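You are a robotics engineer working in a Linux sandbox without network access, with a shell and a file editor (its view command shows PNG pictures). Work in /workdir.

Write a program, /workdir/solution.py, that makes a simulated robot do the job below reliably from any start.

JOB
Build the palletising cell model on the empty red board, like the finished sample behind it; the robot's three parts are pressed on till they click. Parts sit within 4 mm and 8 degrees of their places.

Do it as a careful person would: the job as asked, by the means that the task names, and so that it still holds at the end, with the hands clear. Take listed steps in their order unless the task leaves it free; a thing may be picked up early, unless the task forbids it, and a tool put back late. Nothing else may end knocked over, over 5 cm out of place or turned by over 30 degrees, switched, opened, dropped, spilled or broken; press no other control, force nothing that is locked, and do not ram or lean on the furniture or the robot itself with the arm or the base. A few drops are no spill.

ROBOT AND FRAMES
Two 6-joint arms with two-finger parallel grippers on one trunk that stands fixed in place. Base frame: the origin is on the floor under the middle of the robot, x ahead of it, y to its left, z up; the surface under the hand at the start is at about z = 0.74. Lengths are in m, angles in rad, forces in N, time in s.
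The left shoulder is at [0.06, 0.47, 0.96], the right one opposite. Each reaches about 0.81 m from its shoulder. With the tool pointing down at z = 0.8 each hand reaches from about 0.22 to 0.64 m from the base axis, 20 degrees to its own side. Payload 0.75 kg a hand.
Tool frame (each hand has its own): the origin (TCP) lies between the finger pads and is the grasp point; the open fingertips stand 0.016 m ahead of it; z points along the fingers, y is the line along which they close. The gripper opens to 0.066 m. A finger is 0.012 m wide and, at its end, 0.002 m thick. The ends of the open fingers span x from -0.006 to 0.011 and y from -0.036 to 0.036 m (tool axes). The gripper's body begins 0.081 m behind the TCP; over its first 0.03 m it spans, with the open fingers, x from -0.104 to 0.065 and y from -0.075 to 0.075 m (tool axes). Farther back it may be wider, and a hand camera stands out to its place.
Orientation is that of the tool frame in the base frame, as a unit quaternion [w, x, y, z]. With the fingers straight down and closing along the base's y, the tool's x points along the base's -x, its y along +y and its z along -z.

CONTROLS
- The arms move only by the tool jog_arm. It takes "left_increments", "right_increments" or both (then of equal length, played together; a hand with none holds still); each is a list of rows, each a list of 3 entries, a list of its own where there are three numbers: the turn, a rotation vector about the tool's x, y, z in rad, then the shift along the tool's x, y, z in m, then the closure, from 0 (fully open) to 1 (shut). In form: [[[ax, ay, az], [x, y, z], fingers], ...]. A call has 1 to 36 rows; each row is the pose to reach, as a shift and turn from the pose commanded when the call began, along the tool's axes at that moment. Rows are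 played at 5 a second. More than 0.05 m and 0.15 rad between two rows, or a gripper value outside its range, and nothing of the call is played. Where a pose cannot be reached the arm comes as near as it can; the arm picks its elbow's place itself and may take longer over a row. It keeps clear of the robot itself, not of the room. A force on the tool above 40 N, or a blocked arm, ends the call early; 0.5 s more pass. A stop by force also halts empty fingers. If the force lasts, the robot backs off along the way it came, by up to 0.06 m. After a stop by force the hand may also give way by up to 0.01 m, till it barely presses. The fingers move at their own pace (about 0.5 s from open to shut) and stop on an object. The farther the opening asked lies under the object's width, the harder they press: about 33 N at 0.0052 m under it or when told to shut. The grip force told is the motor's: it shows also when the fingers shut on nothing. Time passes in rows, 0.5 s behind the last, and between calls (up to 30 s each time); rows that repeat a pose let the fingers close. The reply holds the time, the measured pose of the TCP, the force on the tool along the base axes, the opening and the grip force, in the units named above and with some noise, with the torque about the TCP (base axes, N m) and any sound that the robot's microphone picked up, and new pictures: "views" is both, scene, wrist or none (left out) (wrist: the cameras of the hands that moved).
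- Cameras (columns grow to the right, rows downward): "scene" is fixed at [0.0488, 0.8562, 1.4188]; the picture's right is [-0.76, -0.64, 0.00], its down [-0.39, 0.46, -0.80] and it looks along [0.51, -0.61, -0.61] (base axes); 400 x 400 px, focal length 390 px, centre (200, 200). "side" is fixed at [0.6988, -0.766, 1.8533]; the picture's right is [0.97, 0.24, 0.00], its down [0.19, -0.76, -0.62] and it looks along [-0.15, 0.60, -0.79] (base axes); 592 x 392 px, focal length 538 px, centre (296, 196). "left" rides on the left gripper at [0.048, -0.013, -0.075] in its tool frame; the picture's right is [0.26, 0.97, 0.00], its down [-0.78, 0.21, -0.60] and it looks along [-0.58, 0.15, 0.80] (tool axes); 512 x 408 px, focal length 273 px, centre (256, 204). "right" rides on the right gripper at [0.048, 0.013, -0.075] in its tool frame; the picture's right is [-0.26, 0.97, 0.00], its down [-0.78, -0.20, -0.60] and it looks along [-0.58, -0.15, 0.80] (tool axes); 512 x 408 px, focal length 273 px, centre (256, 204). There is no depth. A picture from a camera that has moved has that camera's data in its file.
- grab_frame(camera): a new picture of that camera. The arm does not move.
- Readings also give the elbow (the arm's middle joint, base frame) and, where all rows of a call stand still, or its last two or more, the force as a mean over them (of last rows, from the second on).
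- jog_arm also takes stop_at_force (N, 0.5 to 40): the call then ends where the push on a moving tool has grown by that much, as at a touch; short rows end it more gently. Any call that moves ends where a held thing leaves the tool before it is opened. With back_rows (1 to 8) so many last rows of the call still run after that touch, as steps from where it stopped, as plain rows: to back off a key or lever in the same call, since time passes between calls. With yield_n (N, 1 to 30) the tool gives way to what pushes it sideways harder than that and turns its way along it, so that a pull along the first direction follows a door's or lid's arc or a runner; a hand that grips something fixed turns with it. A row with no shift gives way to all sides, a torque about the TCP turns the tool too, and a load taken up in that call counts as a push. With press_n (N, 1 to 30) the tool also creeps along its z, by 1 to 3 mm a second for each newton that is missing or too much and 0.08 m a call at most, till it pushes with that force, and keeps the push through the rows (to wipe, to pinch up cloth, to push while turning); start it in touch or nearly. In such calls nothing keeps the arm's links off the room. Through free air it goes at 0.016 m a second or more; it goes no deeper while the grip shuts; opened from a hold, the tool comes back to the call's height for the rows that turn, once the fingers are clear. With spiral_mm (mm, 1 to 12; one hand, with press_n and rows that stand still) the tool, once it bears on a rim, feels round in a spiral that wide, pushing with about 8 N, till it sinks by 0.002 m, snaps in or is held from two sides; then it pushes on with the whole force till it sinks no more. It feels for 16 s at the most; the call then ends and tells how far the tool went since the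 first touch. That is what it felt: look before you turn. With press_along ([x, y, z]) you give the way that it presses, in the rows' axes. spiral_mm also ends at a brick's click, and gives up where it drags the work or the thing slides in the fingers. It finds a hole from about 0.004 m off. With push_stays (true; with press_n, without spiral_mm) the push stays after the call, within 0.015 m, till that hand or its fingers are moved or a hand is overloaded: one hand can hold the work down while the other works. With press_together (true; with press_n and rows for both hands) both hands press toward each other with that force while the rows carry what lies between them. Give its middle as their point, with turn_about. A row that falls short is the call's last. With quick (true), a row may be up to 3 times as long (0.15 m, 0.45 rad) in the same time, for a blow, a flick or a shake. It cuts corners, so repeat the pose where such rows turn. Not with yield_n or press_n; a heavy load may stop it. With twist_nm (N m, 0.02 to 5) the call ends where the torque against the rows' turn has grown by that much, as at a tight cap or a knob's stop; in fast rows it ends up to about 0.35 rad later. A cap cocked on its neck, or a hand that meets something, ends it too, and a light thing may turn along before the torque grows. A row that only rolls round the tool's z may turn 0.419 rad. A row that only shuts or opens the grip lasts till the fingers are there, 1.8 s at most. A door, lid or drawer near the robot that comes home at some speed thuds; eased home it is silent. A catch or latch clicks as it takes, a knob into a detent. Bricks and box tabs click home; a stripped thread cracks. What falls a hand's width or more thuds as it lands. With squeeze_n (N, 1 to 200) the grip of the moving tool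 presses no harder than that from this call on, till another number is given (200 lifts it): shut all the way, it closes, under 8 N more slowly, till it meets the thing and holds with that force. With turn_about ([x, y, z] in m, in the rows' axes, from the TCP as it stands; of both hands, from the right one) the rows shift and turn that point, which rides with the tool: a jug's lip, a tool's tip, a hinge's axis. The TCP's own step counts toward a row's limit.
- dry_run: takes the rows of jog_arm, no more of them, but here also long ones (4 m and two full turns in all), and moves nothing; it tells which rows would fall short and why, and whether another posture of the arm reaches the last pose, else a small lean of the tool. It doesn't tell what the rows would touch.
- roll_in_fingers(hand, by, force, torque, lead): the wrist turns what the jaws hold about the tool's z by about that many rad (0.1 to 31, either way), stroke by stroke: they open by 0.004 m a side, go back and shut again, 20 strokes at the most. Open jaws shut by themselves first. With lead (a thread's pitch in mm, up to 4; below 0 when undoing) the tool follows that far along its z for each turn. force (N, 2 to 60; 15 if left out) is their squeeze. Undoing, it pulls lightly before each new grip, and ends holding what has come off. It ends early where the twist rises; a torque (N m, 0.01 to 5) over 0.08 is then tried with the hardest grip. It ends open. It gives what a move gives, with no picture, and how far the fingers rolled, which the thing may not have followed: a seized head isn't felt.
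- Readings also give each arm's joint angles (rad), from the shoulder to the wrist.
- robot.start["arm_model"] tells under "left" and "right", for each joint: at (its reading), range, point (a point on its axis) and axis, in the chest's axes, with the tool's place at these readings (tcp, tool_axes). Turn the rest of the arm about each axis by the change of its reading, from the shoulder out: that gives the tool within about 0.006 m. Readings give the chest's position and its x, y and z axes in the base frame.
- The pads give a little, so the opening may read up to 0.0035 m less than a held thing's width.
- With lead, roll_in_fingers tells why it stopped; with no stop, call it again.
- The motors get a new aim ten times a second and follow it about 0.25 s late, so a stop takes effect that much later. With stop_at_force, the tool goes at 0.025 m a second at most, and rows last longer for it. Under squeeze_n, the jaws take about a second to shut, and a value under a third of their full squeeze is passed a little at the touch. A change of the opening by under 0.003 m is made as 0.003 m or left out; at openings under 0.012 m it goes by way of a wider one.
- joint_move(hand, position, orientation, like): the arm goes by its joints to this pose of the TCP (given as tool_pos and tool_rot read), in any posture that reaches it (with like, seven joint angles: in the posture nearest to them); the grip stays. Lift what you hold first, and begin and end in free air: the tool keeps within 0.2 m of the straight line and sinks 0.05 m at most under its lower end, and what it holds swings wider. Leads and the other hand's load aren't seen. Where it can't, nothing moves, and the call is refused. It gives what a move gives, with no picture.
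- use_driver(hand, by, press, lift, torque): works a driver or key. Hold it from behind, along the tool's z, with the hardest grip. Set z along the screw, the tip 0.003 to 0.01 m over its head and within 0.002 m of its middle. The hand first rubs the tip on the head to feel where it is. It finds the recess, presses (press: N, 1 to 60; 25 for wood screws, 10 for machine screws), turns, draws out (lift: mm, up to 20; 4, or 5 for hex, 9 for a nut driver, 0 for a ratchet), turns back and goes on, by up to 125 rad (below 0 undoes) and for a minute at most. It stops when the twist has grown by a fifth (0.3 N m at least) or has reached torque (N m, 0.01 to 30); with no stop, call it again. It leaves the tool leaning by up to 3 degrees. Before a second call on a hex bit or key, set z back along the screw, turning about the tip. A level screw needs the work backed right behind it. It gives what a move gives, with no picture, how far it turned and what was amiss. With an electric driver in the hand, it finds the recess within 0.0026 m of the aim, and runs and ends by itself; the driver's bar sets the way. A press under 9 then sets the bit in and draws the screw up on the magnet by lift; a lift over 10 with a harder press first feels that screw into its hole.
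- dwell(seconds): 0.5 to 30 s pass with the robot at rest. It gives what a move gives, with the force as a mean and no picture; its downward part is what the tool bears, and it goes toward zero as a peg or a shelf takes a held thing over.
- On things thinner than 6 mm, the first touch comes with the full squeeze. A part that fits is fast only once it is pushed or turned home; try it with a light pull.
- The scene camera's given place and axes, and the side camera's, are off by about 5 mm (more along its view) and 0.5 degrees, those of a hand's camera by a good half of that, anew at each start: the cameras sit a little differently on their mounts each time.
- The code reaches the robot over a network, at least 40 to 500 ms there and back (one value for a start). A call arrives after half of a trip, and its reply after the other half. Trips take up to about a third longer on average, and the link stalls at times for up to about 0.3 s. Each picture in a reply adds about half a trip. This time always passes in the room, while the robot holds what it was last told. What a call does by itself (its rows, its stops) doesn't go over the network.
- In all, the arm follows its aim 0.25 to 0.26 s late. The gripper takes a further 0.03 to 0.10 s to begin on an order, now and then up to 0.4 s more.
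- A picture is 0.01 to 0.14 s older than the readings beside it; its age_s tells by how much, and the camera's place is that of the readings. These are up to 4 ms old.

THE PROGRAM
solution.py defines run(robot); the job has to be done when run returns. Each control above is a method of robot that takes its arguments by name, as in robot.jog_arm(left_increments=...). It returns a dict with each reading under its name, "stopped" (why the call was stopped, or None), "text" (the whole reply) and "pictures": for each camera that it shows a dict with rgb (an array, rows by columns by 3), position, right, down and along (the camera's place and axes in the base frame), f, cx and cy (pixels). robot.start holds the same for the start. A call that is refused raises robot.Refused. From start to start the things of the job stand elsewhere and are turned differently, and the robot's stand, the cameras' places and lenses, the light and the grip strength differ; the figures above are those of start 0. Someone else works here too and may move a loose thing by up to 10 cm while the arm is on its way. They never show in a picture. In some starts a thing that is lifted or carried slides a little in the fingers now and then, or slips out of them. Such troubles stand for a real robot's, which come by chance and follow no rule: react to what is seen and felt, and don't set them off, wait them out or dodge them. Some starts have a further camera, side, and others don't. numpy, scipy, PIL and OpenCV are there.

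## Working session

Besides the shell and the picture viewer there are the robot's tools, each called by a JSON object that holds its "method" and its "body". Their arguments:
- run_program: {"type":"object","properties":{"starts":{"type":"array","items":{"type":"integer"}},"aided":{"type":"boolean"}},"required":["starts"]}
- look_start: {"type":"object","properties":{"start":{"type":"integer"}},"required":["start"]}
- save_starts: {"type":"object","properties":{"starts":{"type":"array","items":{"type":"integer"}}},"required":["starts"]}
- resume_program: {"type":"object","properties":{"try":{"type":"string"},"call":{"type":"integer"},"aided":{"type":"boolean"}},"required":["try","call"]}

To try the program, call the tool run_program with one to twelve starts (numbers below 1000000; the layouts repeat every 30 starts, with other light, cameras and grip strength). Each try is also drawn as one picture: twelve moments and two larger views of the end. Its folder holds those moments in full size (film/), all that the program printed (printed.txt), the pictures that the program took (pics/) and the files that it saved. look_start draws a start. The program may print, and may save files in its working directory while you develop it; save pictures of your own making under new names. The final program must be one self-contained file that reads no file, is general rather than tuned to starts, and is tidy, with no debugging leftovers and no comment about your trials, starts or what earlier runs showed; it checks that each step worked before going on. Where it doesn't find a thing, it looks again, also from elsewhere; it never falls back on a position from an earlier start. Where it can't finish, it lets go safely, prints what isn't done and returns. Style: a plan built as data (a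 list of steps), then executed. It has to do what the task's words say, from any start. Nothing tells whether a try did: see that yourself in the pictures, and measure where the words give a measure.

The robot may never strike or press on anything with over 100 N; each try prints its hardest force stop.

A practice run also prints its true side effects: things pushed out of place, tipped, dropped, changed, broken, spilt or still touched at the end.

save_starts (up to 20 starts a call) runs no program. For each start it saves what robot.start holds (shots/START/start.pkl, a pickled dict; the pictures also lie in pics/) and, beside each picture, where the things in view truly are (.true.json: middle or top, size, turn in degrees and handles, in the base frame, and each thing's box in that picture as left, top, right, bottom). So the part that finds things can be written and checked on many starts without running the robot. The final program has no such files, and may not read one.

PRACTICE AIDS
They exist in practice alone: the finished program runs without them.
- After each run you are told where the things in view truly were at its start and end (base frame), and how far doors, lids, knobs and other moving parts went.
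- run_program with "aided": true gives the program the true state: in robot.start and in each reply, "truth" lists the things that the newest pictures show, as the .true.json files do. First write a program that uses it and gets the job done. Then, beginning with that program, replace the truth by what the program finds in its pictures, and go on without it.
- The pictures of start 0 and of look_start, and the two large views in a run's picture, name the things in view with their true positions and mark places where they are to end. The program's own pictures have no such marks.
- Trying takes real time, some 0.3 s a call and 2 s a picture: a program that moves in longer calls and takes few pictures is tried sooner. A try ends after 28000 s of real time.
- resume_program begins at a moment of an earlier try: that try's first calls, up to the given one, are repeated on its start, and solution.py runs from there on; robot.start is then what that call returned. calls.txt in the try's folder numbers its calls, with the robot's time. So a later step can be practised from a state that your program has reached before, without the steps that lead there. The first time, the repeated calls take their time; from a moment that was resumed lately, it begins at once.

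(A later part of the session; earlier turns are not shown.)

```bash
cd /workdir && cat src/n_hands.py; cat dev/t_trace.py dev/t_traces.py dev/drop.py
```

```text
# ---------------------------------------------------------------- handling the parts

GRIP_ERROR, EASE = 0.0032, 0.0055
HOVER, IN_LEAD, ENGAGED = 0.0045, 0.0015, 0.0048
TRIES = 6


class Place(namedtuple("Place", "support seat depth clicks aside", defaults=(0.0, False, np.zeros(3)))):
    """Where a part is to be set down: a pose on a support (or on the table), in a socket of that depth."""

    def goal(self, height=0.0):
        return shifted(self.support.pose @ self.seat if self.support else self.seat, height * Z)

    @property
    def away(self):
        """The step to the side from which the part comes, to keep off its neighbours."""
        return self.support.pose[:3, :3] @ self.aside if self.support else 0 * Z

    def tool(self, thing, height):
        """The tool's pose with the part at that height; it leans away from its neighbours."""
        goal = shifted(self.goal(height), 0.05 * self.away)
        return turned_about(goal, goal[:3, 3], 2 * DEG * np.cross(Z, unit(self.away))) @ inv(thing.local)

    def height_of(self, thing):
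        return (thing.pose - self.goal())[2, 3]

    def holds(self, thing, distance, angle):
        """Whether the thing is within that distance and angle of this place."""
        kind, T = thing.kind, self.goal()
        R = T[:3, :3].T @ thing.pose[:3, :3]
        turn = math.acos(min(1, R[2, 2])) if kind.round else min(norm(rotvec(R @ spin[:3, :3])) for spin in kind.spins)
        return turn < angle and norm((thing.pose[:3, 3] - T[:3, 3]) * [1, 1, 0.7]) < distance


def hold_on(thing):
    return Hold(thing.parent, inv(thing.local), thing.parent.span, 0.0)


def way_out(tool):
    """The way in which open fingers leave a part: between straight back and straight up."""
    return unit(Z - tool[2, 1] * tool[:3, 1] - tool[:3, 2])


class Hands:
    """Picks parts up, passes them over and puts them in place, checking each move."""

    def __init__(self, world, scout):
        self.world, self.scout = world, scout

    def see(self, arm, thing):
        return self.scout.expect(self.world.look(arm), thing)

    def has_room(self, arm, tool, width, thing):
        """Whether the hand can take or leave the thing with the tool at that pose."""
        return hold_costs(arm, tool[None], np.array([width]), self.world.relief([thing]), True)[0] < np.inf

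    def shut_on(self, thing, hold, tool=None):
        """Brings the open fingers round the part (or to that pose of the tool) and shuts them."""
        arm, tool = hold.arm, thing.pose @ hold.tool if tool is None else tool
        arm.settle(tool, 0.001, step=0.008)
        if norm(apply(tool, PAD) - apply(arm.pose, PAD)) > 0.004:
            raise Trouble("something is in the fingers' way")
        arm.grip(0)
        if not hold.width * (1 if hold.askew is None else 0.3) - GRIP_ERROR < arm.span < hold.width + GRIP_ERROR:
            raise Trouble(f"the fingers did not close on the {thing.kind.name} as they should")
        self.take(arm, thing, apply(hold.tool, PAD))
        if hold.askew is not None:
            pad, turn = apply(arm.pose, PAD), arm.pose[:3, :3] @ hold.askew
            thing.loosen(spread([1 * DEG, 1 * DEG, 3 * DEG], [2 * MM, 2 * MM, 0.3 * MM], pivot=pad - thing.pose[:3, 3]))
            thing.or_else = [turned_about(thing.pose, pad, share * turn) for share in (0.33, 0.67, 1)]
            self.world.sight(thing, self.world.look(arm), True)
            thing.or_else = []

    def take(self, arm, thing, pinched):
        """The part rides with the hand from now on; the fingers have drawn its pinched point to their middle."""
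        tool, point = arm.pose, apply(thing.pose, pinched)
        thing.attach(arm)
        thing.fallen = True
        thing.loosen(spread(0.8 * DEG, [0.5 * MM, 2 * MM, 0.5 * MM], tool[:3, :3], point - thing.pose[:3, 3]))
        across_pads = tool[:3, 1] @ (slopes_at(thing, point) - slopes_at(arm, point))[3:]
        weight = np.array([[(0.3 * MM) ** -2]])
        self.world.belief.learn(across_pads[None], weight, weight[0] * (tool[:3, 1] @ (tool[:3, 3] - point)))

    def let_go(self, arm, away=None, distance=0.022):
        """Opens the fingers a little and draws them off."""
        if arm.closure == 1:
            arm.grip(opening_for(arm.span))
        arm.glide(shifted(arm.pose, distance * (way_out(arm.pose) if away is None else away)), 0.008, False)

    def pick(self, thing, hold):
        arm, world, rack = hold.arm, self.world, thing.parent

        def before():
            tool = thing.pose @ hold.tool
            return shifted(tool, 0.018 * way_out(tool))

        Mover(world, arm).rise()
        arm.grip(FULL_OPENING)
        Mover(world, arm).approach(before(), 0.025)
        view = world.look(arm)
        seen = self.scout.expect(view, thing)
        if seen is False:
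            seen = self.scout.confirm(thing, [arm.other])
        self.scout.check_round(view, thing.middle, [thing, rack])
        if not self.has_room(arm, thing.pose @ hold.tool, hold.width, thing):
            raise Trouble(f"there is no room to take the {thing.kind.name} that way")
        arm.grip(opening_for(hold.width))
        arm.come(before(), 0.002)
        if not (self.see(arm, thing) or seen):
            self.scout.confirm(thing, [arm.other])
        try:
            arm.settle(before(), 0.003)
            self.shut_on(thing, hold)
        except Trouble:
            thing.disturb(2 * DEG, 2 * MM)
            self.let_go(arm)
            raise
        arm.glide(shifted(arm.pose, 0.02 * Z), 0.003, False)
        if rack:
            rack.disturb(0.5 * DEG, 0.7 * MM)
        Mover(world, arm).rise()
        self.check_grip(thing)

    def check_grip(self, thing, view=None):
        """Makes sure how the part lies in the fingers; if the hand's own camera finds it amiss, the other one looks."""
        world, scout = self.world, self.scout
        if scout.expect(view or world.look(thing.parent), thing) is False and not any(
                scout.expect(view, thing) for view in scout.views_of(thing, [thing.parent.other], 2)):
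            raise Trouble(f"the {thing.kind.name} does not show where the hand should hold it")

    def hand_over(self, thing, meeting):
        world, giver, hold = self.world, thing.parent, meeting.taker
        taker, mover = hold.arm, Mover(self.world, thing.parent)

        def before(distance):
            return thing.pose @ hold.tool @ pose(p=-distance * Z)

        mover.travel(mover.joints(meeting.giver_pose))
        seen = self.see(giver, thing)
        Mover(world, taker).rise()
        taker.grip(FULL_OPENING)
        mover = Mover(world, taker)
        mover.travel(mover.joints(before(0.06)))
        thing.disturbed = True
        if not (self.see(taker, thing) or seen):
            raise Trouble(f"the {thing.kind.name} does not show where the hand should hold it")
        if hands_apart(inv(thing.local), giver.width, hold.tool, hold.width) < 0.01:
            raise Trouble(f"the {thing.kind.name} has slid, and leaves no room for the other hand")
        try:
            taker.grip(opening_for(hold.width))
            taker.settle(before(0.045), 0.003)
            taker.settle(before(0.02), 0.002)
            self.see(taker, thing)
            taker.settle(before(0.02), 0.003)
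            self.shut_on(thing, hold)
        except Trouble:
            self.let_go(taker, -taker.pose[:3, 2], 0.06)
            raise
        giver.rest()
        self.let_go(giver, -giver.pose[:3, 2], 0.06)
        taker.rest()
        thing.disturb(1.5 * DEG, 0.7 * MM)

    def put(self, thing, place):
        """Sets the held part down at the place, presses it on if it has to click, and lets go."""
        world, arm, eyes, grip = self.world, thing.parent, [], thing.local
        hover, aside = place.depth + HOVER, place.away
        Mover(world, arm).approach(shifted(place.tool(thing, hover), aside), 0.025)
        view = world.look(arm)
        if place.support:
            self.scout.expect(view, world.board)
        self.check_grip(thing, view)
        if place.support and not thing.way_known:
            self.scout.inspect(thing)
        self.check_hold(thing, place, grip)
        arm.come(shifted(place.tool(thing, hover + 0.003), aside), 0.002, thing.local[:3, 3])
        arm.clicked = False
        for _ in range(TRIES):
            self.line_up(thing, place, eyes, grip)
            if self.seat(thing, place, self.watchers(thing, eyes)):
                break
            arm.glide(shifted(arm.pose, (hover - place.height_of(thing)) * Z), 0.003, False)
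            thing.disturb(1 * DEG, 0.5 * MM)
        else:
            raise Trouble(f"the {thing.kind.name} does not go in")
        if thing.held:
            self.ease(thing, place)
        arm.grip(opening_for(arm.span - EASE))
        self.let_go(arm)
        Mover(world, arm).rise()
        arm.grip(FULL_OPENING)

    def check_hold(self, thing, place, grip):
        """Trouble if the part has slid so far from that grip that the hand has no room at the place any more."""
        thing.turn_right_way()
        arm, slid = thing.parent, twist_between(inv(grip), inv(thing.local))
        if (norm(slid[:3]) > 20 * DEG
                or norm(slid[3:]) > 0.006 and not self.has_room(arm, place.tool(thing, 0.002), arm.span, thing)):
            raise Trouble(f"the {thing.kind.name} does not lie in the fingers as it seemed to")

    def watch(self, arms, thing, place):
        """Looks at the part and its place from these hands; tells whether the part showed."""
        seen = False
        for arm in arms:
            view = self.world.look(arm)
            self.scout.take_bearings(view, thing)
            if place.support not in (None, self.world.board):
                self.world.sight(place.support, view)
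            seen |= bool(self.world.sight(thing, view, not seen))
        return seen

    def doubt(self, thing, place):
        """The spread of the part's foot against its place, in the level direction in which it is widest."""
        foot = thing.pose[:3, 3]
        slopes = slopes_at(thing, foot) - slopes_at(place.support, foot)
        variances, ways = np.linalg.eigh(self.world.belief.doubt(slopes[3:5]))
        return math.sqrt(max(variances[1], 0)) * np.r_[ways[:, 1], 0]

    def line_up(self, thing, place, eyes, grip):
        """Brings the part right over its place. The other hand looks on, from a new side each time."""
        world, arm, other = self.world, thing.parent, thing.parent.other
        seen, load = self.watch([arm], thing, place), thing.kind.load
        low = apply(thing.pose, load)[:, 2] < place.goal(0.04)[2, 3]
        foot = load[low] if low.any() else load
        for views in range(3):
            doubt = self.doubt(thing, place)
            sure = views and norm(doubt) < 0.45 * MM if place.depth else norm(doubt) < 0.9 * MM
            if seen and (sure or not place.support):
                break
            if not self.scout.go_to_see([other], some(apply(thing.pose, foot)), but=[thing],
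                                        dip=30 * DEG, earlier=eyes[-3:], across=unit(doubt)):
                break
            eyes.append(world.cameras[other].pose[:3, 3])
            seen |= self.watch([other], thing, place)
        if not seen and place.support:
            raise Trouble(f"the {thing.kind.name} does not show where the hand should hold it")
        for _ in range(4):
            self.check_hold(thing, place, grip)
            off = norm((thing.pose - place.goal())[:2, 3])
            arm.settle(place.tool(thing, place.depth + HOVER), 0.0007, thing.local[:3, 3], 0.004)
            if off < 0.004 or not place.support:
                return
            self.watch(self.watchers(thing, eyes), thing, place)
        raise Trouble(f"the {thing.kind.name} cannot be brought over its place")

    @staticmethod
    def watchers(thing, eyes):
        """The hands whose cameras are turned to the held part, the one that shows it better first."""
        arms = [thing.parent] + [thing.parent.other] * bool(eyes)
        return arms if thing.kind.flat else arms[::-1]

    def seat(self, thing, place, watchers):
        """Lowers the part into its place; tells whether it is home. If not, the hand still holds it."""
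        arm, hold = thing.parent, hold_on(thing)
        sunk = self.lower(thing, place)
        if place.depth:
            self.world.board.disturb(0.2 * DEG, 0.5 * MM)
        if not (arm.clicked or place.clicks and sunk > ENGAGED):
            if place.depth and sunk < (IN_LEAD if thing.kind.stands and place.support is self.world.board else ENGAGED):
                return False
            self.ease(thing, place)
            leeway = 0.0042 if place.clicks else max(0.0022, 0.3 * place.depth)
            seen = place.support and self.watch(watchers, thing, place)
            home = not place.support or seen and place.holds(thing, leeway, 6 * DEG)
            if home and not place.clicks:
                return True
            slid = apply(inv(arm.pose) @ thing.pose @ hold.tool, PAD) - PAD
            try:
                self.shut_on(thing, hold, None if home else arm.pose @ pose(p=slid * [1, 0, 1]))
            except Trouble:
                if not seen:
                    self.world.lose(thing)
                raise
            if not home:
                return False
        return self.press(thing, place)

    def lower(self, thing, place):
        """Lowers the held part gently as far as it goes; tells how deep it is in the socket."""
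        arm, stalls = thing.parent, 0
        if not place.depth:
            arm.settle(place.tool(thing, 0.001), 0.0007, thing.local[:3, 3], 0.002)
        while stalls < 2 and place.depth and place.height_of(thing) > 0.0022 and not arm.clicked:
            height = place.height_of(thing)
            arm.glide(place.tool(thing, max(min(height, place.depth + 0.001) - 0.0055, 0)), 0.002, False)
            stalls += place.height_of(thing) > height - 0.0015
        return place.depth - place.height_of(thing)

    def ease(self, thing, place):
        """Takes the push off and parts the fingers a little, so that the part sinks home by its weight."""
        arm = thing.parent
        arm.push(arm.q, thing.pose[:3, 3], 0 * Z)
        thing.attach(None)
        arm.grip(arm.width + EASE)
        fall = max(place.height_of(thing), 0)
        thing.loosen(spread(1.5 * DEG, [1.2 * MM, 1.2 * MM, 1 * MM + fall]))
        thing.disturbed, thing.or_else = True, [shifted(thing.pose, -fall * Z)]

    def press(self, thing, place):
        """Pushes the part straight down, harder and harder; tells whether it clicked."""
        arm, sideways = thing.parent, np.zeros(3)
        start, q = arm.pose, arm.q
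        for force in (8, 16, 22, 27, 31, 35, 42, 55):
            q = arm.calibration.joints(shifted(start, (arm.pose - start)[2, 3] * Z), q)
            if arm.clicked or not arm.push(q, place.goal()[:3, 3], force * (sideways - Z)):
                break
            sideways += 0.25 * arm.force * [1, 1, 0] / max(force, 16)
        self.world.board.disturb(0.7 * DEG, 2 * MM)
        return arm.clicked
# t_trace.py RUN STATE kind v1 v2 ..   replays the search for a fallen thing
exec(open('/workdir/dev/core.py').read())
def logged_view(w,run,n):
    d=pickle.load(open(f'/workdir/runs/{run}/v{n:03d}.pkl','rb'));C=d['camera']
    p=Picture(dict(rgb=cv2.imdecode(d['png'],1),right=C[:3,0],down=C[:3,1],along=C[:3,2],position=C[:3,3],f=d['f'],cx=256,cy=204))
    arm=w.arms[d['arm']=='right'];v=View(p,w.cameras[arm],w.arms);v.put(C,spread(.2*DEG,.5*MM));p.camera=C
    v.hands=[(s,inv(C)@T) for a,(T,wd) in zip(w.arms,d['hands']) for s in (fingers(round(wd/MM)),BODY)[:1 if a is arm else 2]];v.n=n;v.d=d
    return v
def setup(run,st,ns,name=None):
    b=state(run,st);w=b.world;vs=[logged_view(w,run,n) for n in ns]
    for t in w.things:t.inspected=False;t.evidence=np.zeros(len(t.kind.look_alikes))
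    t=next(t for t in w.things if t.held or t.lost) if name is None else w.things[name]
    w.lose(t)
    for u,(nm,T,kn,par,_) in zip(w.things,vs[-1].d['things']):
        if u is not t and not isinstance(u.parent,Thing):u.move_to(T)
    return w,t,vs
def show(w,t,vs,f):
    return np.hstack([draw(v.picture,[(t.kind.shape,f.match.pose)],w.scene(),crop=170) if len(outline(v.picture,t.kind.shape,f.match.pose,w.scene()).points) else np.zeros((340,340,3),np.uint8) for v in vs]+[np.zeros((340,340,3),np.uint8)]*(3-len(vs)))
if __name__=='__main__':
    run,st=sys.argv[1],int(sys.argv[2]);rows=[]
    for a in sys.argv[3:]:
        w,t,vs=setup(run,st,[int(x) for x in a.split(',')]);t0=time.time();f=Tracer(w,t,vs).find();T=f.match.pose
        print(a,t.kind.name,'from',t.middle*1000,f'{time.time()-t0:.0f}s q {f.quality:.2f} share {f.match.share:.2f} n {f.match.count:.0f}',apply(T,t.kind.shape.middle)*1000,T[:3,2],flush=True)
        rows.append(show(w,t,vs,f))
    cv2.imwrite('/workdir/view/a.png',np.vstack(rows[-4:]))
# t_traces.py PART(0|1) PREFIX : replays the first logged traces after each drop; prints old and new results
exec(open('/workdir/dev/t_trace.py').read().split("if __name__")[0])
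import re
jobs=[]
for d in sorted(glob.glob(f'/workdir/runs/{sys.argv[2]}*')):
    run=d.split('/')[-1];k=99
    for l in open(d+'/log.txt'):
        if '> recover' in l:st=int(l[1:].split()[0]);k=0
        m=re.search(r'trace (.*?) \[(.*?)\] (q .*)',l)
        if m and k<int(sys.argv[3]):k+=1;jobs.append((run,st,m[1],eval('['+m[2]+']'),m[3]))
for run,st,name,ns,old in jobs[int(sys.argv[1])::2]:
    if len(sys.argv)>4 and name not in sys.argv[4]:continue
    b=state(run,st);c=[i for i,t in enumerate(b.world.things) if t.kind.name==name and (t.held or t.lost and not t.hunted)]
    if not c:continue
    w,t,vs=setup(run,st,ns,c[0]);t0=time.time();f=Tracer(w,t,vs).find();T=f.match.pose
    print(run[-3:],f'{st:4d}',f'{ns[-1]:3d}',len(ns),name[:5],'old',old[2:6],np.round(eval('['+','.join(old.split('[')[1].split(']')[0].split())+']')).astype(int),f'| {time.time()-t0:.0f}s q {f.quality:.2f} sh {f.match.share:.2f}',np.round(apply(T,t.kind.shape.middle)*1000).astype(int),round(T[2,2],2),flush=True)

import random as _random
class Dropper:
    """practice only: lets a carried part go now and then, to exercise the recovery"""
    def __init__(s,robot):s.robot=robot;s.start=robot.start;s.Refused=robot.Refused;s.rng=_random.Random(time.time_ns());s.w={'left':.066,'right':.066};s.c={'left':0,'right':0};s.n=0
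    def __getattr__(s,name):
        if name.startswith('__'):raise AttributeError(name)
        def f(**k):
            drop=False
            if name=='jog_arm':
                key=next(iter(k));h=key.split('_')[0];rows=k[key];held=rows[0][2]==1 and s.c[h]==1 and s.w[h]>.004;s.c[h]=rows[-1][2]
                if held and s.n<5 and len(rows)<=29 and s.rng.random()<len(rows)/600:
                    i=s.rng.randrange(len(rows));o=1-min((s.w[h]+.008)/.066,1);rest=[[r[0],r[1],o] for r in (rows[i:]+[rows[-1]]*3)[:3]]
                    k={key:rows[:i]+rest+[[rest[-1][0],rest[-1][1],1]]*4};drop=True;s.n+=1
            r=getattr(s.robot,name)(**k)
            for h in s.w:s.w[h]=r.get(h+'_width',s.w[h])
            if drop:
                say('DROP',key,i,len(rows));print('(test drop)');r=dict(r,stopped='test drop',text=r['text']+'\ntest drop; the commanded pose is now the measured one')
            return r
        return f
_run2=run
def run(robot):_run2(Dropper(robot))
```

```bash
cd /workdir && cat src/h_kinds.py | sed -n 1,166p; cat src/b_vision.py | sed -n 95,182p
```

```text
# ---------------------------------------------------------------- how each kind of part is held and where it goes

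FINGER_ROOM = 0.014
BODY = Shape(HAND_BODY)
FINGERTIP = np.array([(8.76, 0, 15.55), (-1.18, 0, 15.55)]) * MM


def pinch(centre, closing, width, cost=0.0, floor=None, short=0.0):
    """Where the pads may hold a part (mm), and how poor a hold that is.

    A floor (its normal, and how far beyond the centre it lies) keeps the fingertips from going farther.
    A hold that stops short takes the part nearer to the fingertips.
    """
    return np.array(centre) * MM, unit(np.array(closing, float)), width * MM, cost, floor, PAD + short * MM * Z


class Kind:
    """A kind of thing: its shape, the turns that leave it the same, how it rests and how it is held."""

    def __init__(self, name, pieces, paint, spins=1, lying=(), look_alikes=(1, 1), found=1, steady=1):
        """It rests upright or on the sides in lying; so many of these rests it is found in, and so many are steady."""
        self.name, self.paint, self.pinches = name, PAINT[paint], PINCHES.get(name, ())
        self.pieces, self.shape = pieces, Shape(pieces)
        self.spins = np.array([at(yaw=360 * i / spins) for i in range(spins)])
        self.flips = [turned_about(np.eye(4), self.shape.middle, math.pi * axis) for axis in (0 * X, X, Y, Z)]
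        self.look_alikes = np.array([flip @ at(yaw=360 * i / look_alikes[0])
                                     for flip in self.flips[:look_alikes[1]] for i in range(look_alikes[0])])
        self.round, self.flat = spins > 4, self.shape.high[:, 2].max() < 0.02
        self.reversible = self.round and len(pieces) == 1
        volumes = [ConvexHull(piece).volume for piece in self.shape.pieces]
        self.mass = np.average([piece.mean(0) for piece in self.shape.pieces], 0, volumes)
        self.rests = [self.rest_on(np.array(down, float)) for down in (-Z, *lying)]
        self.first_rests, self.steady, self.lying = self.rests[:found], self.rests[:steady], self.rests[max(steady, 1):]
        self.stands = steady > 0 and norm(self.mass[:2]) < 0.01

    def period(self, rest):
        """The turn (degrees) after which it lies as before."""
        return 360 if abs(rest[2, 2]) < 0.9 else 1 if self.round else 360 // len(self.spins)

    def rest_on(self, down):
        """The pose in which it lies on level ground, on the face of its hull nearest to that side."""
        faces = ConvexHull(self.shape.corners).equations
        faces = faces[faces[:, :3] @ down > math.cos(20 * DEG)]
        face = faces[np.argmax(faces[:, :3] @ self.mass + faces[:, 3] + 0.02 * faces[:, :3] @ down)]
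        return pose(turn_onto(face[:3], -Z), (0, 0, -face[3]))

    def skin(self):
        return self.shape.skin(0.004)

    def load(self):
        return self.shape.skin(0.008)

    def span(self, tool, width):
        """How wide the part is within the sweep of fingers that open for that width (inf: the hand is in the way)."""
        skin = apply(inv(tool), self.skin)
        x, wide, behind = skin[:, 0], np.abs(skin[:, 1]), FINGERTIP[0, 2] - skin[:, 2]
        swept = ((behind > 0) & (x < 0.009 + 0.2 * behind) & (x > -0.001 - 0.35 * behind)
                 & (wide < width / 2 + 0.012 + 0.35 * behind))
        return 2 * wide[swept].max(initial=0) if BODY.distance(skin, 0.01).min() > 0.008 else np.inf

    def grasps(self):
        """Tool poses in the part's frame at which nothing but the pads touches it, with their widths and costs."""
        found = []
        for centre, closing, width, cost, floor, pad in self.pinches:
            down = -X if abs(closing[2]) > 0.9 else unit(closing * closing[2] - Z)
            for y, angle in itertools.product((closing, -closing)[:1 if self.round else 2], range(0, 360, 10)):
                z = rot(y * angle * DEG) @ down
                R = np.array([np.cross(y, z), y, z]).T
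                tool = pose(R, centre - R @ pad)
                if floor:
                    inward = floor[0] * np.sign(floor[0] @ z)
                    if inward @ z < 0.6:
                        continue
                    reached = ((apply(tool, FINGERTIP) - centre) @ inward).max()
                    tool = shifted(tool, z * (floor[1] * MM - reached) / (inward @ z))
                if self.span(tool, width) < width + 0.0018:
                    found.append((tool, width, cost))
        return found


def spokes(z, width, cost=0.0):
    return [pinch((0, 0, z), rot_z(a * DEG)[:, 0], width, cost) for a in range(0, 180, 15)]


BEAM = (0.982, 0, 0.191)
PINCHES = {
    "wheel": [pinch((0, 0, 13), Y, 41), pinch((0, 0, 16), Y, 41, 0.5), pinch((8, 0, 12), Z, 24, 1.5),
              pinch((0, 0, 15), Y, 41, 1.5, short=5.5), pinch((0, 0, 13), Y, 41, 3, short=10)],
    "post": [*(pinch((0, 0, z), Y, 10, cost)
               for z, cost in ((95, 0.5), (88, 0.15), (70, 0), (50, 0), (30, 0.3), (12, 0.5))),
             *(pinch((0, 0, z), Y, 10, 1.5, (X, 3.2)) for z in (82, 55, 25))],
    "beacon": [*(pinch((0, 0, z), Y, 15) for z in (90, 78)), *(pinch((0, 0, z), Y, 12.2, 0.3) for z in (50, 32, 14)),
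               pinch((0, 0, 82), Y, 15, 1.5, (X, 5)), pinch((0, 0, 45), Y, 12.2, 1.5, (X, 4.5))],
    "pallet": [*(pinch((0, y, z), X, 56, abs(y) / 60 + (z - 12) / 8) for y in (0, -20, 20, -38, 38) for z in (12, 15)),
               *(pinch((x, y, 7.8), Z, 16, 1.5) for x, y in ((18, 0), (0, 38)))],
    "fence": [*(pinch((x, 0, z), Y, 9, cost) for x, z, cost in (
                  (0, 75, 0), (-18, 75, 0.1), (18, 75, 0.1), (-34, 75, 0.2), (34, 75, 0.2), (-35, 55, 0.4),
                  (35, 55, 0.4), (-35, 32, 0.5), (35, 32, 0.5), (-33, 9, 0.5), (33, 9, 0.5), (0, 8, 0.5))),
              *(pinch((35.6, 0, z), X, 6.8, 2.5, (Y, -1)) for z in (41, 59)), pinch((0, 0, 77), Z, 9.9, 3, (Y, -1))],
    "cabinet": [*(pinch((x, 0, z), Y, 32, abs(x) / 60) for x in (0, -14, 14) for z in (72, 45, 16)),
                *(pinch((0, 0, z), X, 50, 0.2) for z in (72, 45, 16))],
    "base": [*spokes(27, 39.6), *(pinch((0, 0, 43), axis, 16, 0.8) for axis in (X, Y)),
             *(pinch((0, 0, 9), axis, 46, 1.0) for axis in (X, Y))],
    "upper arm": [pinch((0, 0, 40), Y, 34, 0.2), pinch((-2, 0, 66), Y, 19.6), pinch((-4, 0, 82), Y, 19.6, 0.1),
                  pinch((-6, 0, 93), Y, 19.6, 0.3), pinch((-2.7, 0, 65), BEAM, 22.6, 0.2),
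                  pinch((-5.6, 0, 80), BEAM, 22.6, 0.2), pinch((-7.9, 0, 92), BEAM, 22.6, 0.4),
                  pinch((0, 0, 6), Y, 31, 0.6), *spokes(18.3, 38.2, 0.5)[::2]],
    "forearm": [pinch((0, 0, 30.3), Y, 28.8), pinch((0, 0, 7), Y, 23.2, 0.6),
                *(pinch((x, 0, 40.5), Y, 15.4, x / 100) for x in (48, 70, 95)),
                *(pinch((x, 0, z), (-0.03, 0, 1), width, x / 100)
                  for x, z, width in ((48, 40.2, 15.4), (70, 40.8, 14.4), (95, 41.5, 13.3)))],
}
KINDS = {kind.name: kind for kind in (
    Kind("board", BOARD, "red"),
    Kind("fence rack", FENCE_RACK, "slate", spins=2),
    Kind("rod rack", ROD_RACK, "slate", spins=2),
    Kind("wheel", WHEEL, "cheese", spins=24, lying=[X]),
    Kind("post", POST, "black", spins=24, lying=[X], steady=0),
    Kind("beacon", BEACON, "white", spins=24, lying=[X], steady=0),
    Kind("pallet", PALLET, "black", spins=2, lying=[X, Y]),
    Kind("fence", FENCE, "yellow", spins=2, lying=[Y], steady=0),
    Kind("cabinet", CABINET, "grey", lying=[X, -X, Y, -Y, Z], look_alikes=(2, 2), steady=5),
    Kind("base", BASE, "black", lying=[X, -X, Y, -Y], look_alikes=(4, 1)),
    Kind("upper arm", UPPER_ARM, "cream", lying=[Y, -Y, X, -X], found=3, steady=3),
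    Kind("forearm", FOREARM, "cream", lying=[Y, -Y, Z], found=3, steady=3),
)}


# ---------------------------------------------------------------- the plan

# A step: the kind of part, its seat on the board, the depth of its socket, the steps that have to come first,
# whether it has to click, and the side from which it is brought.
Step = namedtuple("Step", "name kind seat depth after clicks aside", defaults=((), False, (0, 0, 0)))
BASE_HEIGHT, UPPER_ARM_HEIGHT = 36.0, 102.0
UPPER_ARM_SEAT = at(*BASE_SEAT, DECK + BASE_HEIGHT)
FOREARM_SEAT = UPPER_ARM_SEAT @ at(-9.8, 0, UPPER_ARM_HEIGHT)
POST_SIDES = [(*(seat - MAGAZINE) * 0.3 * MM, 0) for seat in POST_SEATS]
PLAN = [
    Step("magazine wheel 1", "wheel", at(*MAGAZINE, DECK + 14), 0.0),
    Step("magazine wheel 2", "wheel", at(*MAGAZINE, DECK + 38), 0.0, ["magazine wheel 1"]),
    Step("magazine wheel 3", "wheel", at(*MAGAZINE, DECK + 62), 0.0, ["magazine wheel 2"]),
    Step("post 1", "post", at(*POST_SEATS[0], DECK), 0.014, ["magazine wheel 3"], aside=POST_SIDES[0]),
    Step("post 2", "post", at(*POST_SEATS[1], DECK), 0.014, ["magazine wheel 3"], aside=POST_SIDES[1]),
    Step("post 3", "post", at(*POST_SEATS[2], DECK), 0.014, ["magazine wheel 3"], aside=POST_SIDES[2]),
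    Step("pallet", "pallet", at(*PALLET_SEAT, DECK), 0.005),
    Step("pallet wheel 1", "wheel", at(*PALLET_SEAT, DECK + 16) @ at(y=24), 0.0, ["pallet"]),
    Step("pallet wheel 2", "wheel", at(*PALLET_SEAT, DECK + 16) @ at(y=-24), 0.0, ["pallet"]),
    Step("base", "base", at(*BASE_SEAT, DECK), 0.010, clicks=True),
    Step("beacon", "beacon", at(*BEACON_SEAT, DECK), 0.014),
    Step("cabinet", "cabinet", at(*CABINET_SEAT, DECK), 0.010),
    Step("fence 1", "fence", FENCE_SEATS[0], 0.010),
    Step("fence 2", "fence", FENCE_SEATS[1], 0.010),
    Step("fence 3", "fence", FENCE_SEATS[2], 0.010),
    Step("upper arm", "upper arm", UPPER_ARM_SEAT, 0.012, ["base"], clicks=True),
    Step("forearm", "forearm", FOREARM_SEAT, 0.012, ["upper arm", "pallet wheel 1", "pallet wheel 2"], clicks=True),
]
KINDS["sample"] = Kind("sample", moved(BOARD[:2] + PLINTH + [
    piece for step in PLAN for piece in moved(KINDS[step.kind].pieces, step.seat)], at(z=PLINTH_HEIGHT)), "red")
RACKS = {"fence rack": [("fence", slot) for slot in FENCE_RACK_SLOTS],
         "rod rack": list(zip(("post", "post", "post", "beacon"), ROD_RACK_SLOTS))}
LOOSE = ["board", "sample", *RACKS, *["wheel"] * 5, "forearm", "upper arm", "cabinet", "pallet", "base"]

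HUE_FIRST = np.eye(3) - 0.55 / 3


def edge_peaks(picture, pixels, normals, contrast, reach, most=4):
    """The best steps of colour across each outline point: their offsets and merits (0 to 1)."""
    t = np.arange(-reach - 1.5, reach + 1.51, 0.5)
    line = pixels[:, None] + t[None, :, None] * normals[:, None]
    side = np.c_[-normals[:, 1], normals[:, 0]][:, None]
    squared = np.square(picture.rgb, dtype=np.float32)
    profile = sum(picture.sample(line + s * side, squared) for s in (-1, 0, 1)) / 3
    step = (profile[:, 4:] + profile[:, 3:-1] - profile[:, 1:-3] - profile[:, :-4]) / 2
    level = np.sqrt(profile[:, 2:-2])
    light, change = np.linalg.norm(step @ HUE_FIRST, axis=2), step / (2 * level + 1)
    size = np.linalg.norm(change @ HUE_FIRST, axis=2)
    in_any_light = unit(contrast[:, None] + np.outer([-2, 0, 2], X))
    agree = (unit(change / (level + 12) @ TO_TONES * TELLING) @ in_any_light.swapaxes(1, 2)).max(2)
    gate = np.where(np.linalg.norm(contrast, axis=1, keepdims=True) > 2.2, np.clip(1.6 * agree, 0.03, 1), 0.75)
    merit = gate * size ** 2 / (size ** 2 + (3 + 0.06 * level.mean(2)) ** 2)
    left, mid, right = light[:, :-2], light[:, 1:-1], light[:, 2:]
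    size = size[:, 1:-1] * ((mid > left) & (mid >= right))
    merit = merit[:, 1:-1] * (size > 2.5) * np.sqrt(size / (size.max(1, keepdims=True) + 1e-6))
    offset = t[3:-3] + 0.25 * np.clip((right - left) / np.maximum(2 * mid - left - right, 1e-6), -1, 1)
    best = np.argsort(-merit, axis=1)[:, :most]
    return np.take_along_axis(offset, best, 1), np.take_along_axis(merit, best, 1)


def edge_slopes(picture, T, points, normals):
    """How far each point moves along its normal (pixels) for a twist of T."""
    world = apply(T, points)
    p = apply(inv(picture.camera), world)
    pull = np.c_[normals, -(normals * p[:, :2]).sum(1) / p[:, 2]] * (picture.f / p[:, 2:]) @ picture.camera[:3, :3].T
    return np.c_[np.cross(world - T[:3, 3], pull), pull]


def soft_choice(offsets, merits, at, sigma):
    """The offset each point is drawn to and how surely, with steps farther than sigma fading."""
    miss = offsets - at[:, None]
    w = merits * np.exp(-0.5 * (miss / sigma) ** 2)
    total = w.sum(1)
    return (w * miss).sum(1) / (total + 1e-9), total / (total + 0.15)


def fit(picture, shape, T, cov, others, reach=12):
    """The pose at which the shape's edges lie on the picture's, given a prior pose and covariance."""
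    prior, stiffness = T, np.linalg.inv(cov)
    stages = [r for r in (24, 12, 6) if r <= reach] + [3, 2]
    for r in stages:
        line = outline(picture, shape, T, others, 3.0 if r <= 3 else 5.0)
        if len(line.points) < 8:
            return Match(prior, T, 0.0, 0.0, np.zeros((6, 6)), np.zeros(6))
        origin = picture.project(apply(T, line.points))[0]
        offsets, merits = edge_peaks(picture, origin, line.normals, line.contrast, r + 1)
        trust = line.weight / max(1.0, math.sqrt(line.weight.sum() / 12))
        for sigma in np.geomspace(r / 2, r / 4, 6):
            at = ((picture.project(apply(T, line.points))[0] - origin) * line.normals).sum(1)
            miss, sure = soft_choice(offsets, merits, at, sigma)
            J = edge_slopes(picture, T, line.points, line.normals)
            w = trust * sure / (0.6 * sigma) ** 2
            info = J.T @ (w[:, None] * J)
            T = nudged(T, np.linalg.solve(info + stiffness, J.T @ (w * miss) - stiffness @ twist_between(prior, T)))
    leeway = np.hypot(0.8, 0.15 * MM * picture.f / picture.project(apply(T, line.points))[1])
    found = (merits * np.exp(-0.5 * ((offsets - at[:, None]) / leeway[:, None]) ** 2)).max(1)
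    share = np.average(np.minimum(found / line.due, 1), weights=line.weight * line.due)
    temper = np.linalg.inv(np.eye(6) + info @ model_doubt(picture, T, apply(T, line.points)))
    pull = (info + stiffness) @ twist_between(prior, T)
    return Match(prior, T, float(share), float(line.weight.sum()), temper @ info, temper @ pull)


def merit(match):
    """By how many the edge points that bear a match out outnumber those that do not."""
    return match.count * (2 * match.share - 1)


def model_doubt(picture, T, points):
    """The error that no number of edge points averages out, as the model and the blur are not exact."""
    centre = points.mean(0)
    sight = centre - picture.camera[:3, 3]
    size = max(norm(np.cross(points, unit(sight)).std(0)), 0.003)
    slip = 0.1 * MM + 0.15 * norm(sight) / picture.f
    shift = 0.7 * slip * np.array([1, 1, norm(sight) / size])
    return spread(slip / size, shift, turn_onto(Z, unit(sight)), centre - T[:3, 3])


def spread(turn, shift, axes=np.eye(3), pivot=(0, 0, 0)):
    """The covariance of a twist, from spreads about and along axes at a pivot (seen from the origin)."""
    A = np.block([[axes, np.zeros((3, 3))], [skew(pivot) @ axes, axes]])
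    return A @ np.diag(np.r_[np.ones(3) * turn, np.ones(3) * shift] ** 2) @ A.T
```

```bash
cd /workdir && cat dev/lab.py; grep -n "out of the arm's reach" src/*.py; awk '{print}' runs/036_start163/log.txt | grep -n "^#* *6[7-9][0-9]\|reach" | head -5
```

```text
import pickle,time,traceback
SC=np.r_[[1/DEG]*3,[1000]*3]
np.set_printoptions(precision=1,suppress=True,linewidth=200)
T0=time.time();LOG=open('log.txt','w');ST={'n':0,'v':0,'t':0,'d':0}
def say(*a):print(f"[{ST['n']} {ST['t']:.0f}s c{time.process_time():.0f} w{time.time()-T0:.0f}]"+' '*ST['d'],*a,file=LOG,flush=True)
def extra(r):return [l for l in r['text'].split('\n') if l and not l.startswith(('left_','right_','chest','time_s','taken','stops so far','left joints allow','right joints allow'))]
class Rec:
    def __init__(s,robot):s.robot=robot;s.start=robot.start;s.Refused=robot.Refused
    def __getattr__(s,name):
        if name.startswith('__'):raise AttributeError(name)
        def f(**k):
            ST['n']+=1
            try:r=getattr(s.robot,name)(**k)
            except s.Refused as e:say('REFUSED',name,e,k if name=='joint_move' else '');raise
            ST['t']=r.get('time_s',ST['t'])
            if extra(r) and name!='grab_frame':say('TEXT',name,extra(r))
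            if r.get('truth'):ST['truth']=r['truth']
            return r
        return f
def brief(x):
    if isinstance(x,Thing):return f'{x.kind.name}@{x.middle*1000}'
    if isinstance(x,Arm):return x.name
    if isinstance(x,Hold):return f'{x.arm.name} pad{apply(x.tool,PAD)*1000} z{x.tool[:3,2]} w{x.width*1000:.0f} c{x.cost:.1f}'
    if isinstance(x,Pass):return f'pass at {x.giver_pose[:3,3]*1000} to {brief(x.taker)}'
    if isinstance(x,Step):return x.name
    return ''
def traced(cls,name,show=lambda r:r):
    old=getattr(cls,name)
    def f(self,*a,**k):
        say('>',name,*[b for b in map(brief,a) if b]);ST['d']+=1
        try:r=old(self,*a,**k)
        except Exception as e:ST['d']-=1;say('!',name,repr(e));raise
        ST['d']-=1
        if r is not None:say('<',name,show(r))
        return r
    setattr(cls,name,f)
for c,n in((Hands,'pick'),(Hands,'hand_over'),(Hands,'put'),(Hands,'press'),(Scout,'inspect'),(Scout,'hunt'),(Scout,'relocate'),(Builder,'recover'),(Builder,'audit'),(Scout,'confirm'),(Hands,'ease'),(Arm,'move_joints')):traced(c,n)
traced(Builder,'ordered',lambda r:[s.name for s in r])
traced(Builder,'next_pick',lambda r:(r[0].name,brief(r[1]),round(r[2].cost,1),type(r[2].then).__name__))
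def patch(cls):
    def deco(f):
        old=getattr(cls,f.__name__);setattr(cls,f.__name__,lambda self,*a,**k:f(old,self,*a,**k))
    return deco
def dump(w,v):
    p=v.picture;im=(255*(p.rgb[...,::-1]/255.)**.7).astype(np.uint8);im=cv2.resize(im,None,fx=2,fy=2,interpolation=cv2.INTER_CUBIC)
    for t in v.tried:
        if t.known:
            L=outline(p,t.kind.shape,t.pose,w.around(t,v),5)
            if len(L.points):
                for q in (p.project(apply(t.pose,L.points))[0]+.5)*2-.5:cv2.circle(im,(int(round(q[0]*8)),int(round(q[1]*8))),8,(0,255,0),-1,cv2.LINE_AA,3)
    cv2.putText(im,f'v{v.n}',(5,25),0,.8,(255,255,255),2);cv2.imwrite(f'v{v.n:03d}.jpg',im,[1,80])
@patch(World)
def look(old,w,arm):
    v=old(w,arm);ST['v']+=1;v.n=ST['v'];v.tried=[];v.call=ST['n']
    pickle.dump(dict(png=cv2.imencode(".png",v.picture.rgb)[1],call=v.call,arm=arm.name,camera=v.pose,f=v.picture.f,things=[(t.kind.name,t.pose,t.known,getattr(t.parent,'name',None),w.belief.doubt(w.slopes_in(v,t))) for t in w.things],hands=[(a.pose,a.width) for a in w.arms]),open(f'v{v.n:03d}.pkl','wb'))
    return v
@patch(World)
def match(old,w,*a,**k):
    m=old(w,*a,**k);ST['m'].append(m);return m
@patch(World)
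def sight(old,w,t,v,*a,**k):
    ST['m']=[];T=inv(v.pose)@t.pose;r=old(w,t,v,*a,**k)
    if ST['m'] and ST.get('surveyed') and r is not None:
        m=ST['m'];v.tried.append(t);R=both(v.pose[:3,:3]);say(f'v{v.n} {v.arm.name[0]} {t.kind.name} {r} {m[0].share:.2f}'+(f'/{max(x.share for x in m[1:]):.2f}' if m[1:] else ''),f'n{m[0].count:.0f}',R@twist_between(T,inv(v.pose)@t.pose)*SC,(t.evidence-t.evidence[0])[1:] if len(t.evidence)>1 else '');dump(w,v)
    return r
def colour_evidence(picture, shape, poses, others):
    """For poses that look much alike: how well the pixels in which they differ go with each."""
    corners = picture.project(np.vstack([apply(T, shape.corners) for T in poses]))[0]
    low, high = np.maximum(corners.min(0) - 8, 1), np.minimum(corners.max(0) + 8, picture.size - 2)
    step = max(1, int((high - low).max() / 90))
    grid = np.stack(np.meshgrid(*[np.arange(int(a), int(b), step) for a, b in zip(low, high)]), -1).reshape(-1, 2)
    if not len(grid):
        return np.zeros(len(poses))
    paints = np.array([picture.cast(grid.astype(float), [(shape, T)] + others)[1] for T in poses])
    telling = (paints != paints[0]).any(0) & (paints != PAINT["unknown"]).all(0) & (paints != PAINT["finger"]).all(0)
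    return likeness(picture)[paints[:, telling], grid[telling, 1], grid[telling, 0]].sum(1) * step / 255

@patch(World)
def learn(old,w,t,v,m):
    old(w,t,v,m)
    if len(t.evidence)>1:
        P=[t.pose@u for u in t.kind.look_alikes];a=w.around(t,v);c=colour_evidence(v.picture,t.kind.shape,P,a)
        e=np.array([merit(fit(v.picture,t.kind.shape,T,spread(0.3*DEG,0.3*MM),a,3)) for T in P]);say(f'way v{v.n}',t.kind.name,'edge',(e-e[0])[1:],'col',(c-c[0])[1:])
@patch(World)
def examine(old,w,*a):
    f=old(w,*a);w.finds.append(f);return f
@patch(World)
def search(old,w,t,vs,*a,**k):
    w.finds=[];r=old(w,t,vs,*a,**k);say('search',t.kind.name,r,[round(f.quality,2) for f in w.finds],brief(t) if r else '',[v.n for v in vs][-1]);return r
@patch(Tracer)
def find(old,tr):
    f=old(tr);t=tr.thing;T=f.match.pose;say('trace',t.kind.name,[v.n for v in tr.views],f'q {f.quality:.2f} share {f.match.share:.2f} n {f.match.count:.0f}',apply(T,t.kind.shape.middle)*1000,np.round(T[:3,2],2).tolist());return f
@patch(Scout)
def survey(old,s):
    old(s);ST['surveyed']=1;w=s.world
    pickle.dump(([(t.kind.name,t.pose) for t in w.things if t.known],[a.calibration.state for a in w.arms]),open('lay.pkl','wb'))
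@patch(Hands)
def lower(old,h,t,pl):
    a=t.parent;o=lambda:(t.pose-pl.goal())[:3,3]*1000;b=o();d=norm(h.doubt(t,pl))*1000;tw=twist_between(pl.goal(),t.pose)[:3]/DEG;r=old(h,t,pl)
    say('lower',t.kind.name,f'sunk {r*1000:.1f}/{pl.depth*1000:.0f} doubt {d:.2f}','from',b,'to',o(),'turn',tw,'tilt',round(math.degrees(math.acos(-a.pose[2,2]))));return r
@patch(Place)
def holds(old,pl,t,*a):
    r=old(pl,t,*a);say('holds',t.kind.name,r,twist_between(pl.goal(),t.pose)*SC);return r
@patch(Hands)
def take(old,h,a,t,p):
    say('take width',round(a.width*1000,1),'pad off',a.pose[:3,:3].T@(apply(t.pose,p)-apply(a.pose,PAD))*1000,'tilt',round(math.degrees(math.acos(-a.pose[2,2]))));old(h,a,t,p)
@patch(Arm)
def push(old,a,q,point,force,*r):
    T=a.pose;x=old(a,q,point,force,*r)
    if norm(force):say('push',force,'read',a.force,'moved',twist_between(T,a.pose)*SC)
    return x
class Pk(pickle.Pickler):
    def persistent_id(s,o):
        if isinstance(o,type) and globals().get(o.__name__) is o:return('g',o.__name__)
        if isinstance(o,Kind):return('k',o.name)
        if isinstance(o,Rec):return('r',)
        if isinstance(o,Backdrop):return('n',)
        if o is BODY:return('g','BODY')
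def keep(b):
    with open(f's{ST["n"]:04d}.pkl','wb') as f:Pk(f).dump(b)
@patch(Builder)
def recover(old,b):keep(b);old(b)
@patch(Builder)
def ordered(old,b,p):keep(b);return old(b,p)
@patch(Builder)
def build(old,b,p):
    try:old(b,p)
    finally:keep(b)
_run=run
def run(robot):
    try:_run(Rec(robot))
    except Exception:say(traceback.format_exc());print('CRASH',traceback.format_exc()[-200:])
    finally:
        import resource;say('END',resource.getrusage(0).ru_maxrss//1024,'MB')
@patch(Arm)
def glide(old,a,T,*r):
    S=a.pose;old(a,T,*r);m=(apply(a.pose,PAD)-apply(T,PAD))*1000
    if norm(m)>3 and (len(r)<2 or r[1]) or ST.get('all'):say('MISS',a.name[0],m,'of',(apply(T,PAD)-apply(S,PAD))*1000,'F',a.force,'lag',a.lag_state[:3].T.ravel()*1000)
src/l_mover.py:108:            raise Trouble("that is out of the arm's reach")
566:[627 1705s c380 w2066]  TEXT jog_arm ["right hand out of reach, approached as far as the arm can: row 15 (row 15: the arm would meet the robot's body; short by 0.019 m and 0.052 rad)"]
618:[677 1801s c389 w2165] ! put Trouble("that is out of the arm's reach")
621:[677 1801s c389 w2165] ! put Trouble("that is out of the arm's reach")
624:[677 1801s c389 w2166] ! put Trouble("that is out of the arm's reach")
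627:[677 1801s c389 w2166] ! put Trouble("that is out of the arm's reach")
```

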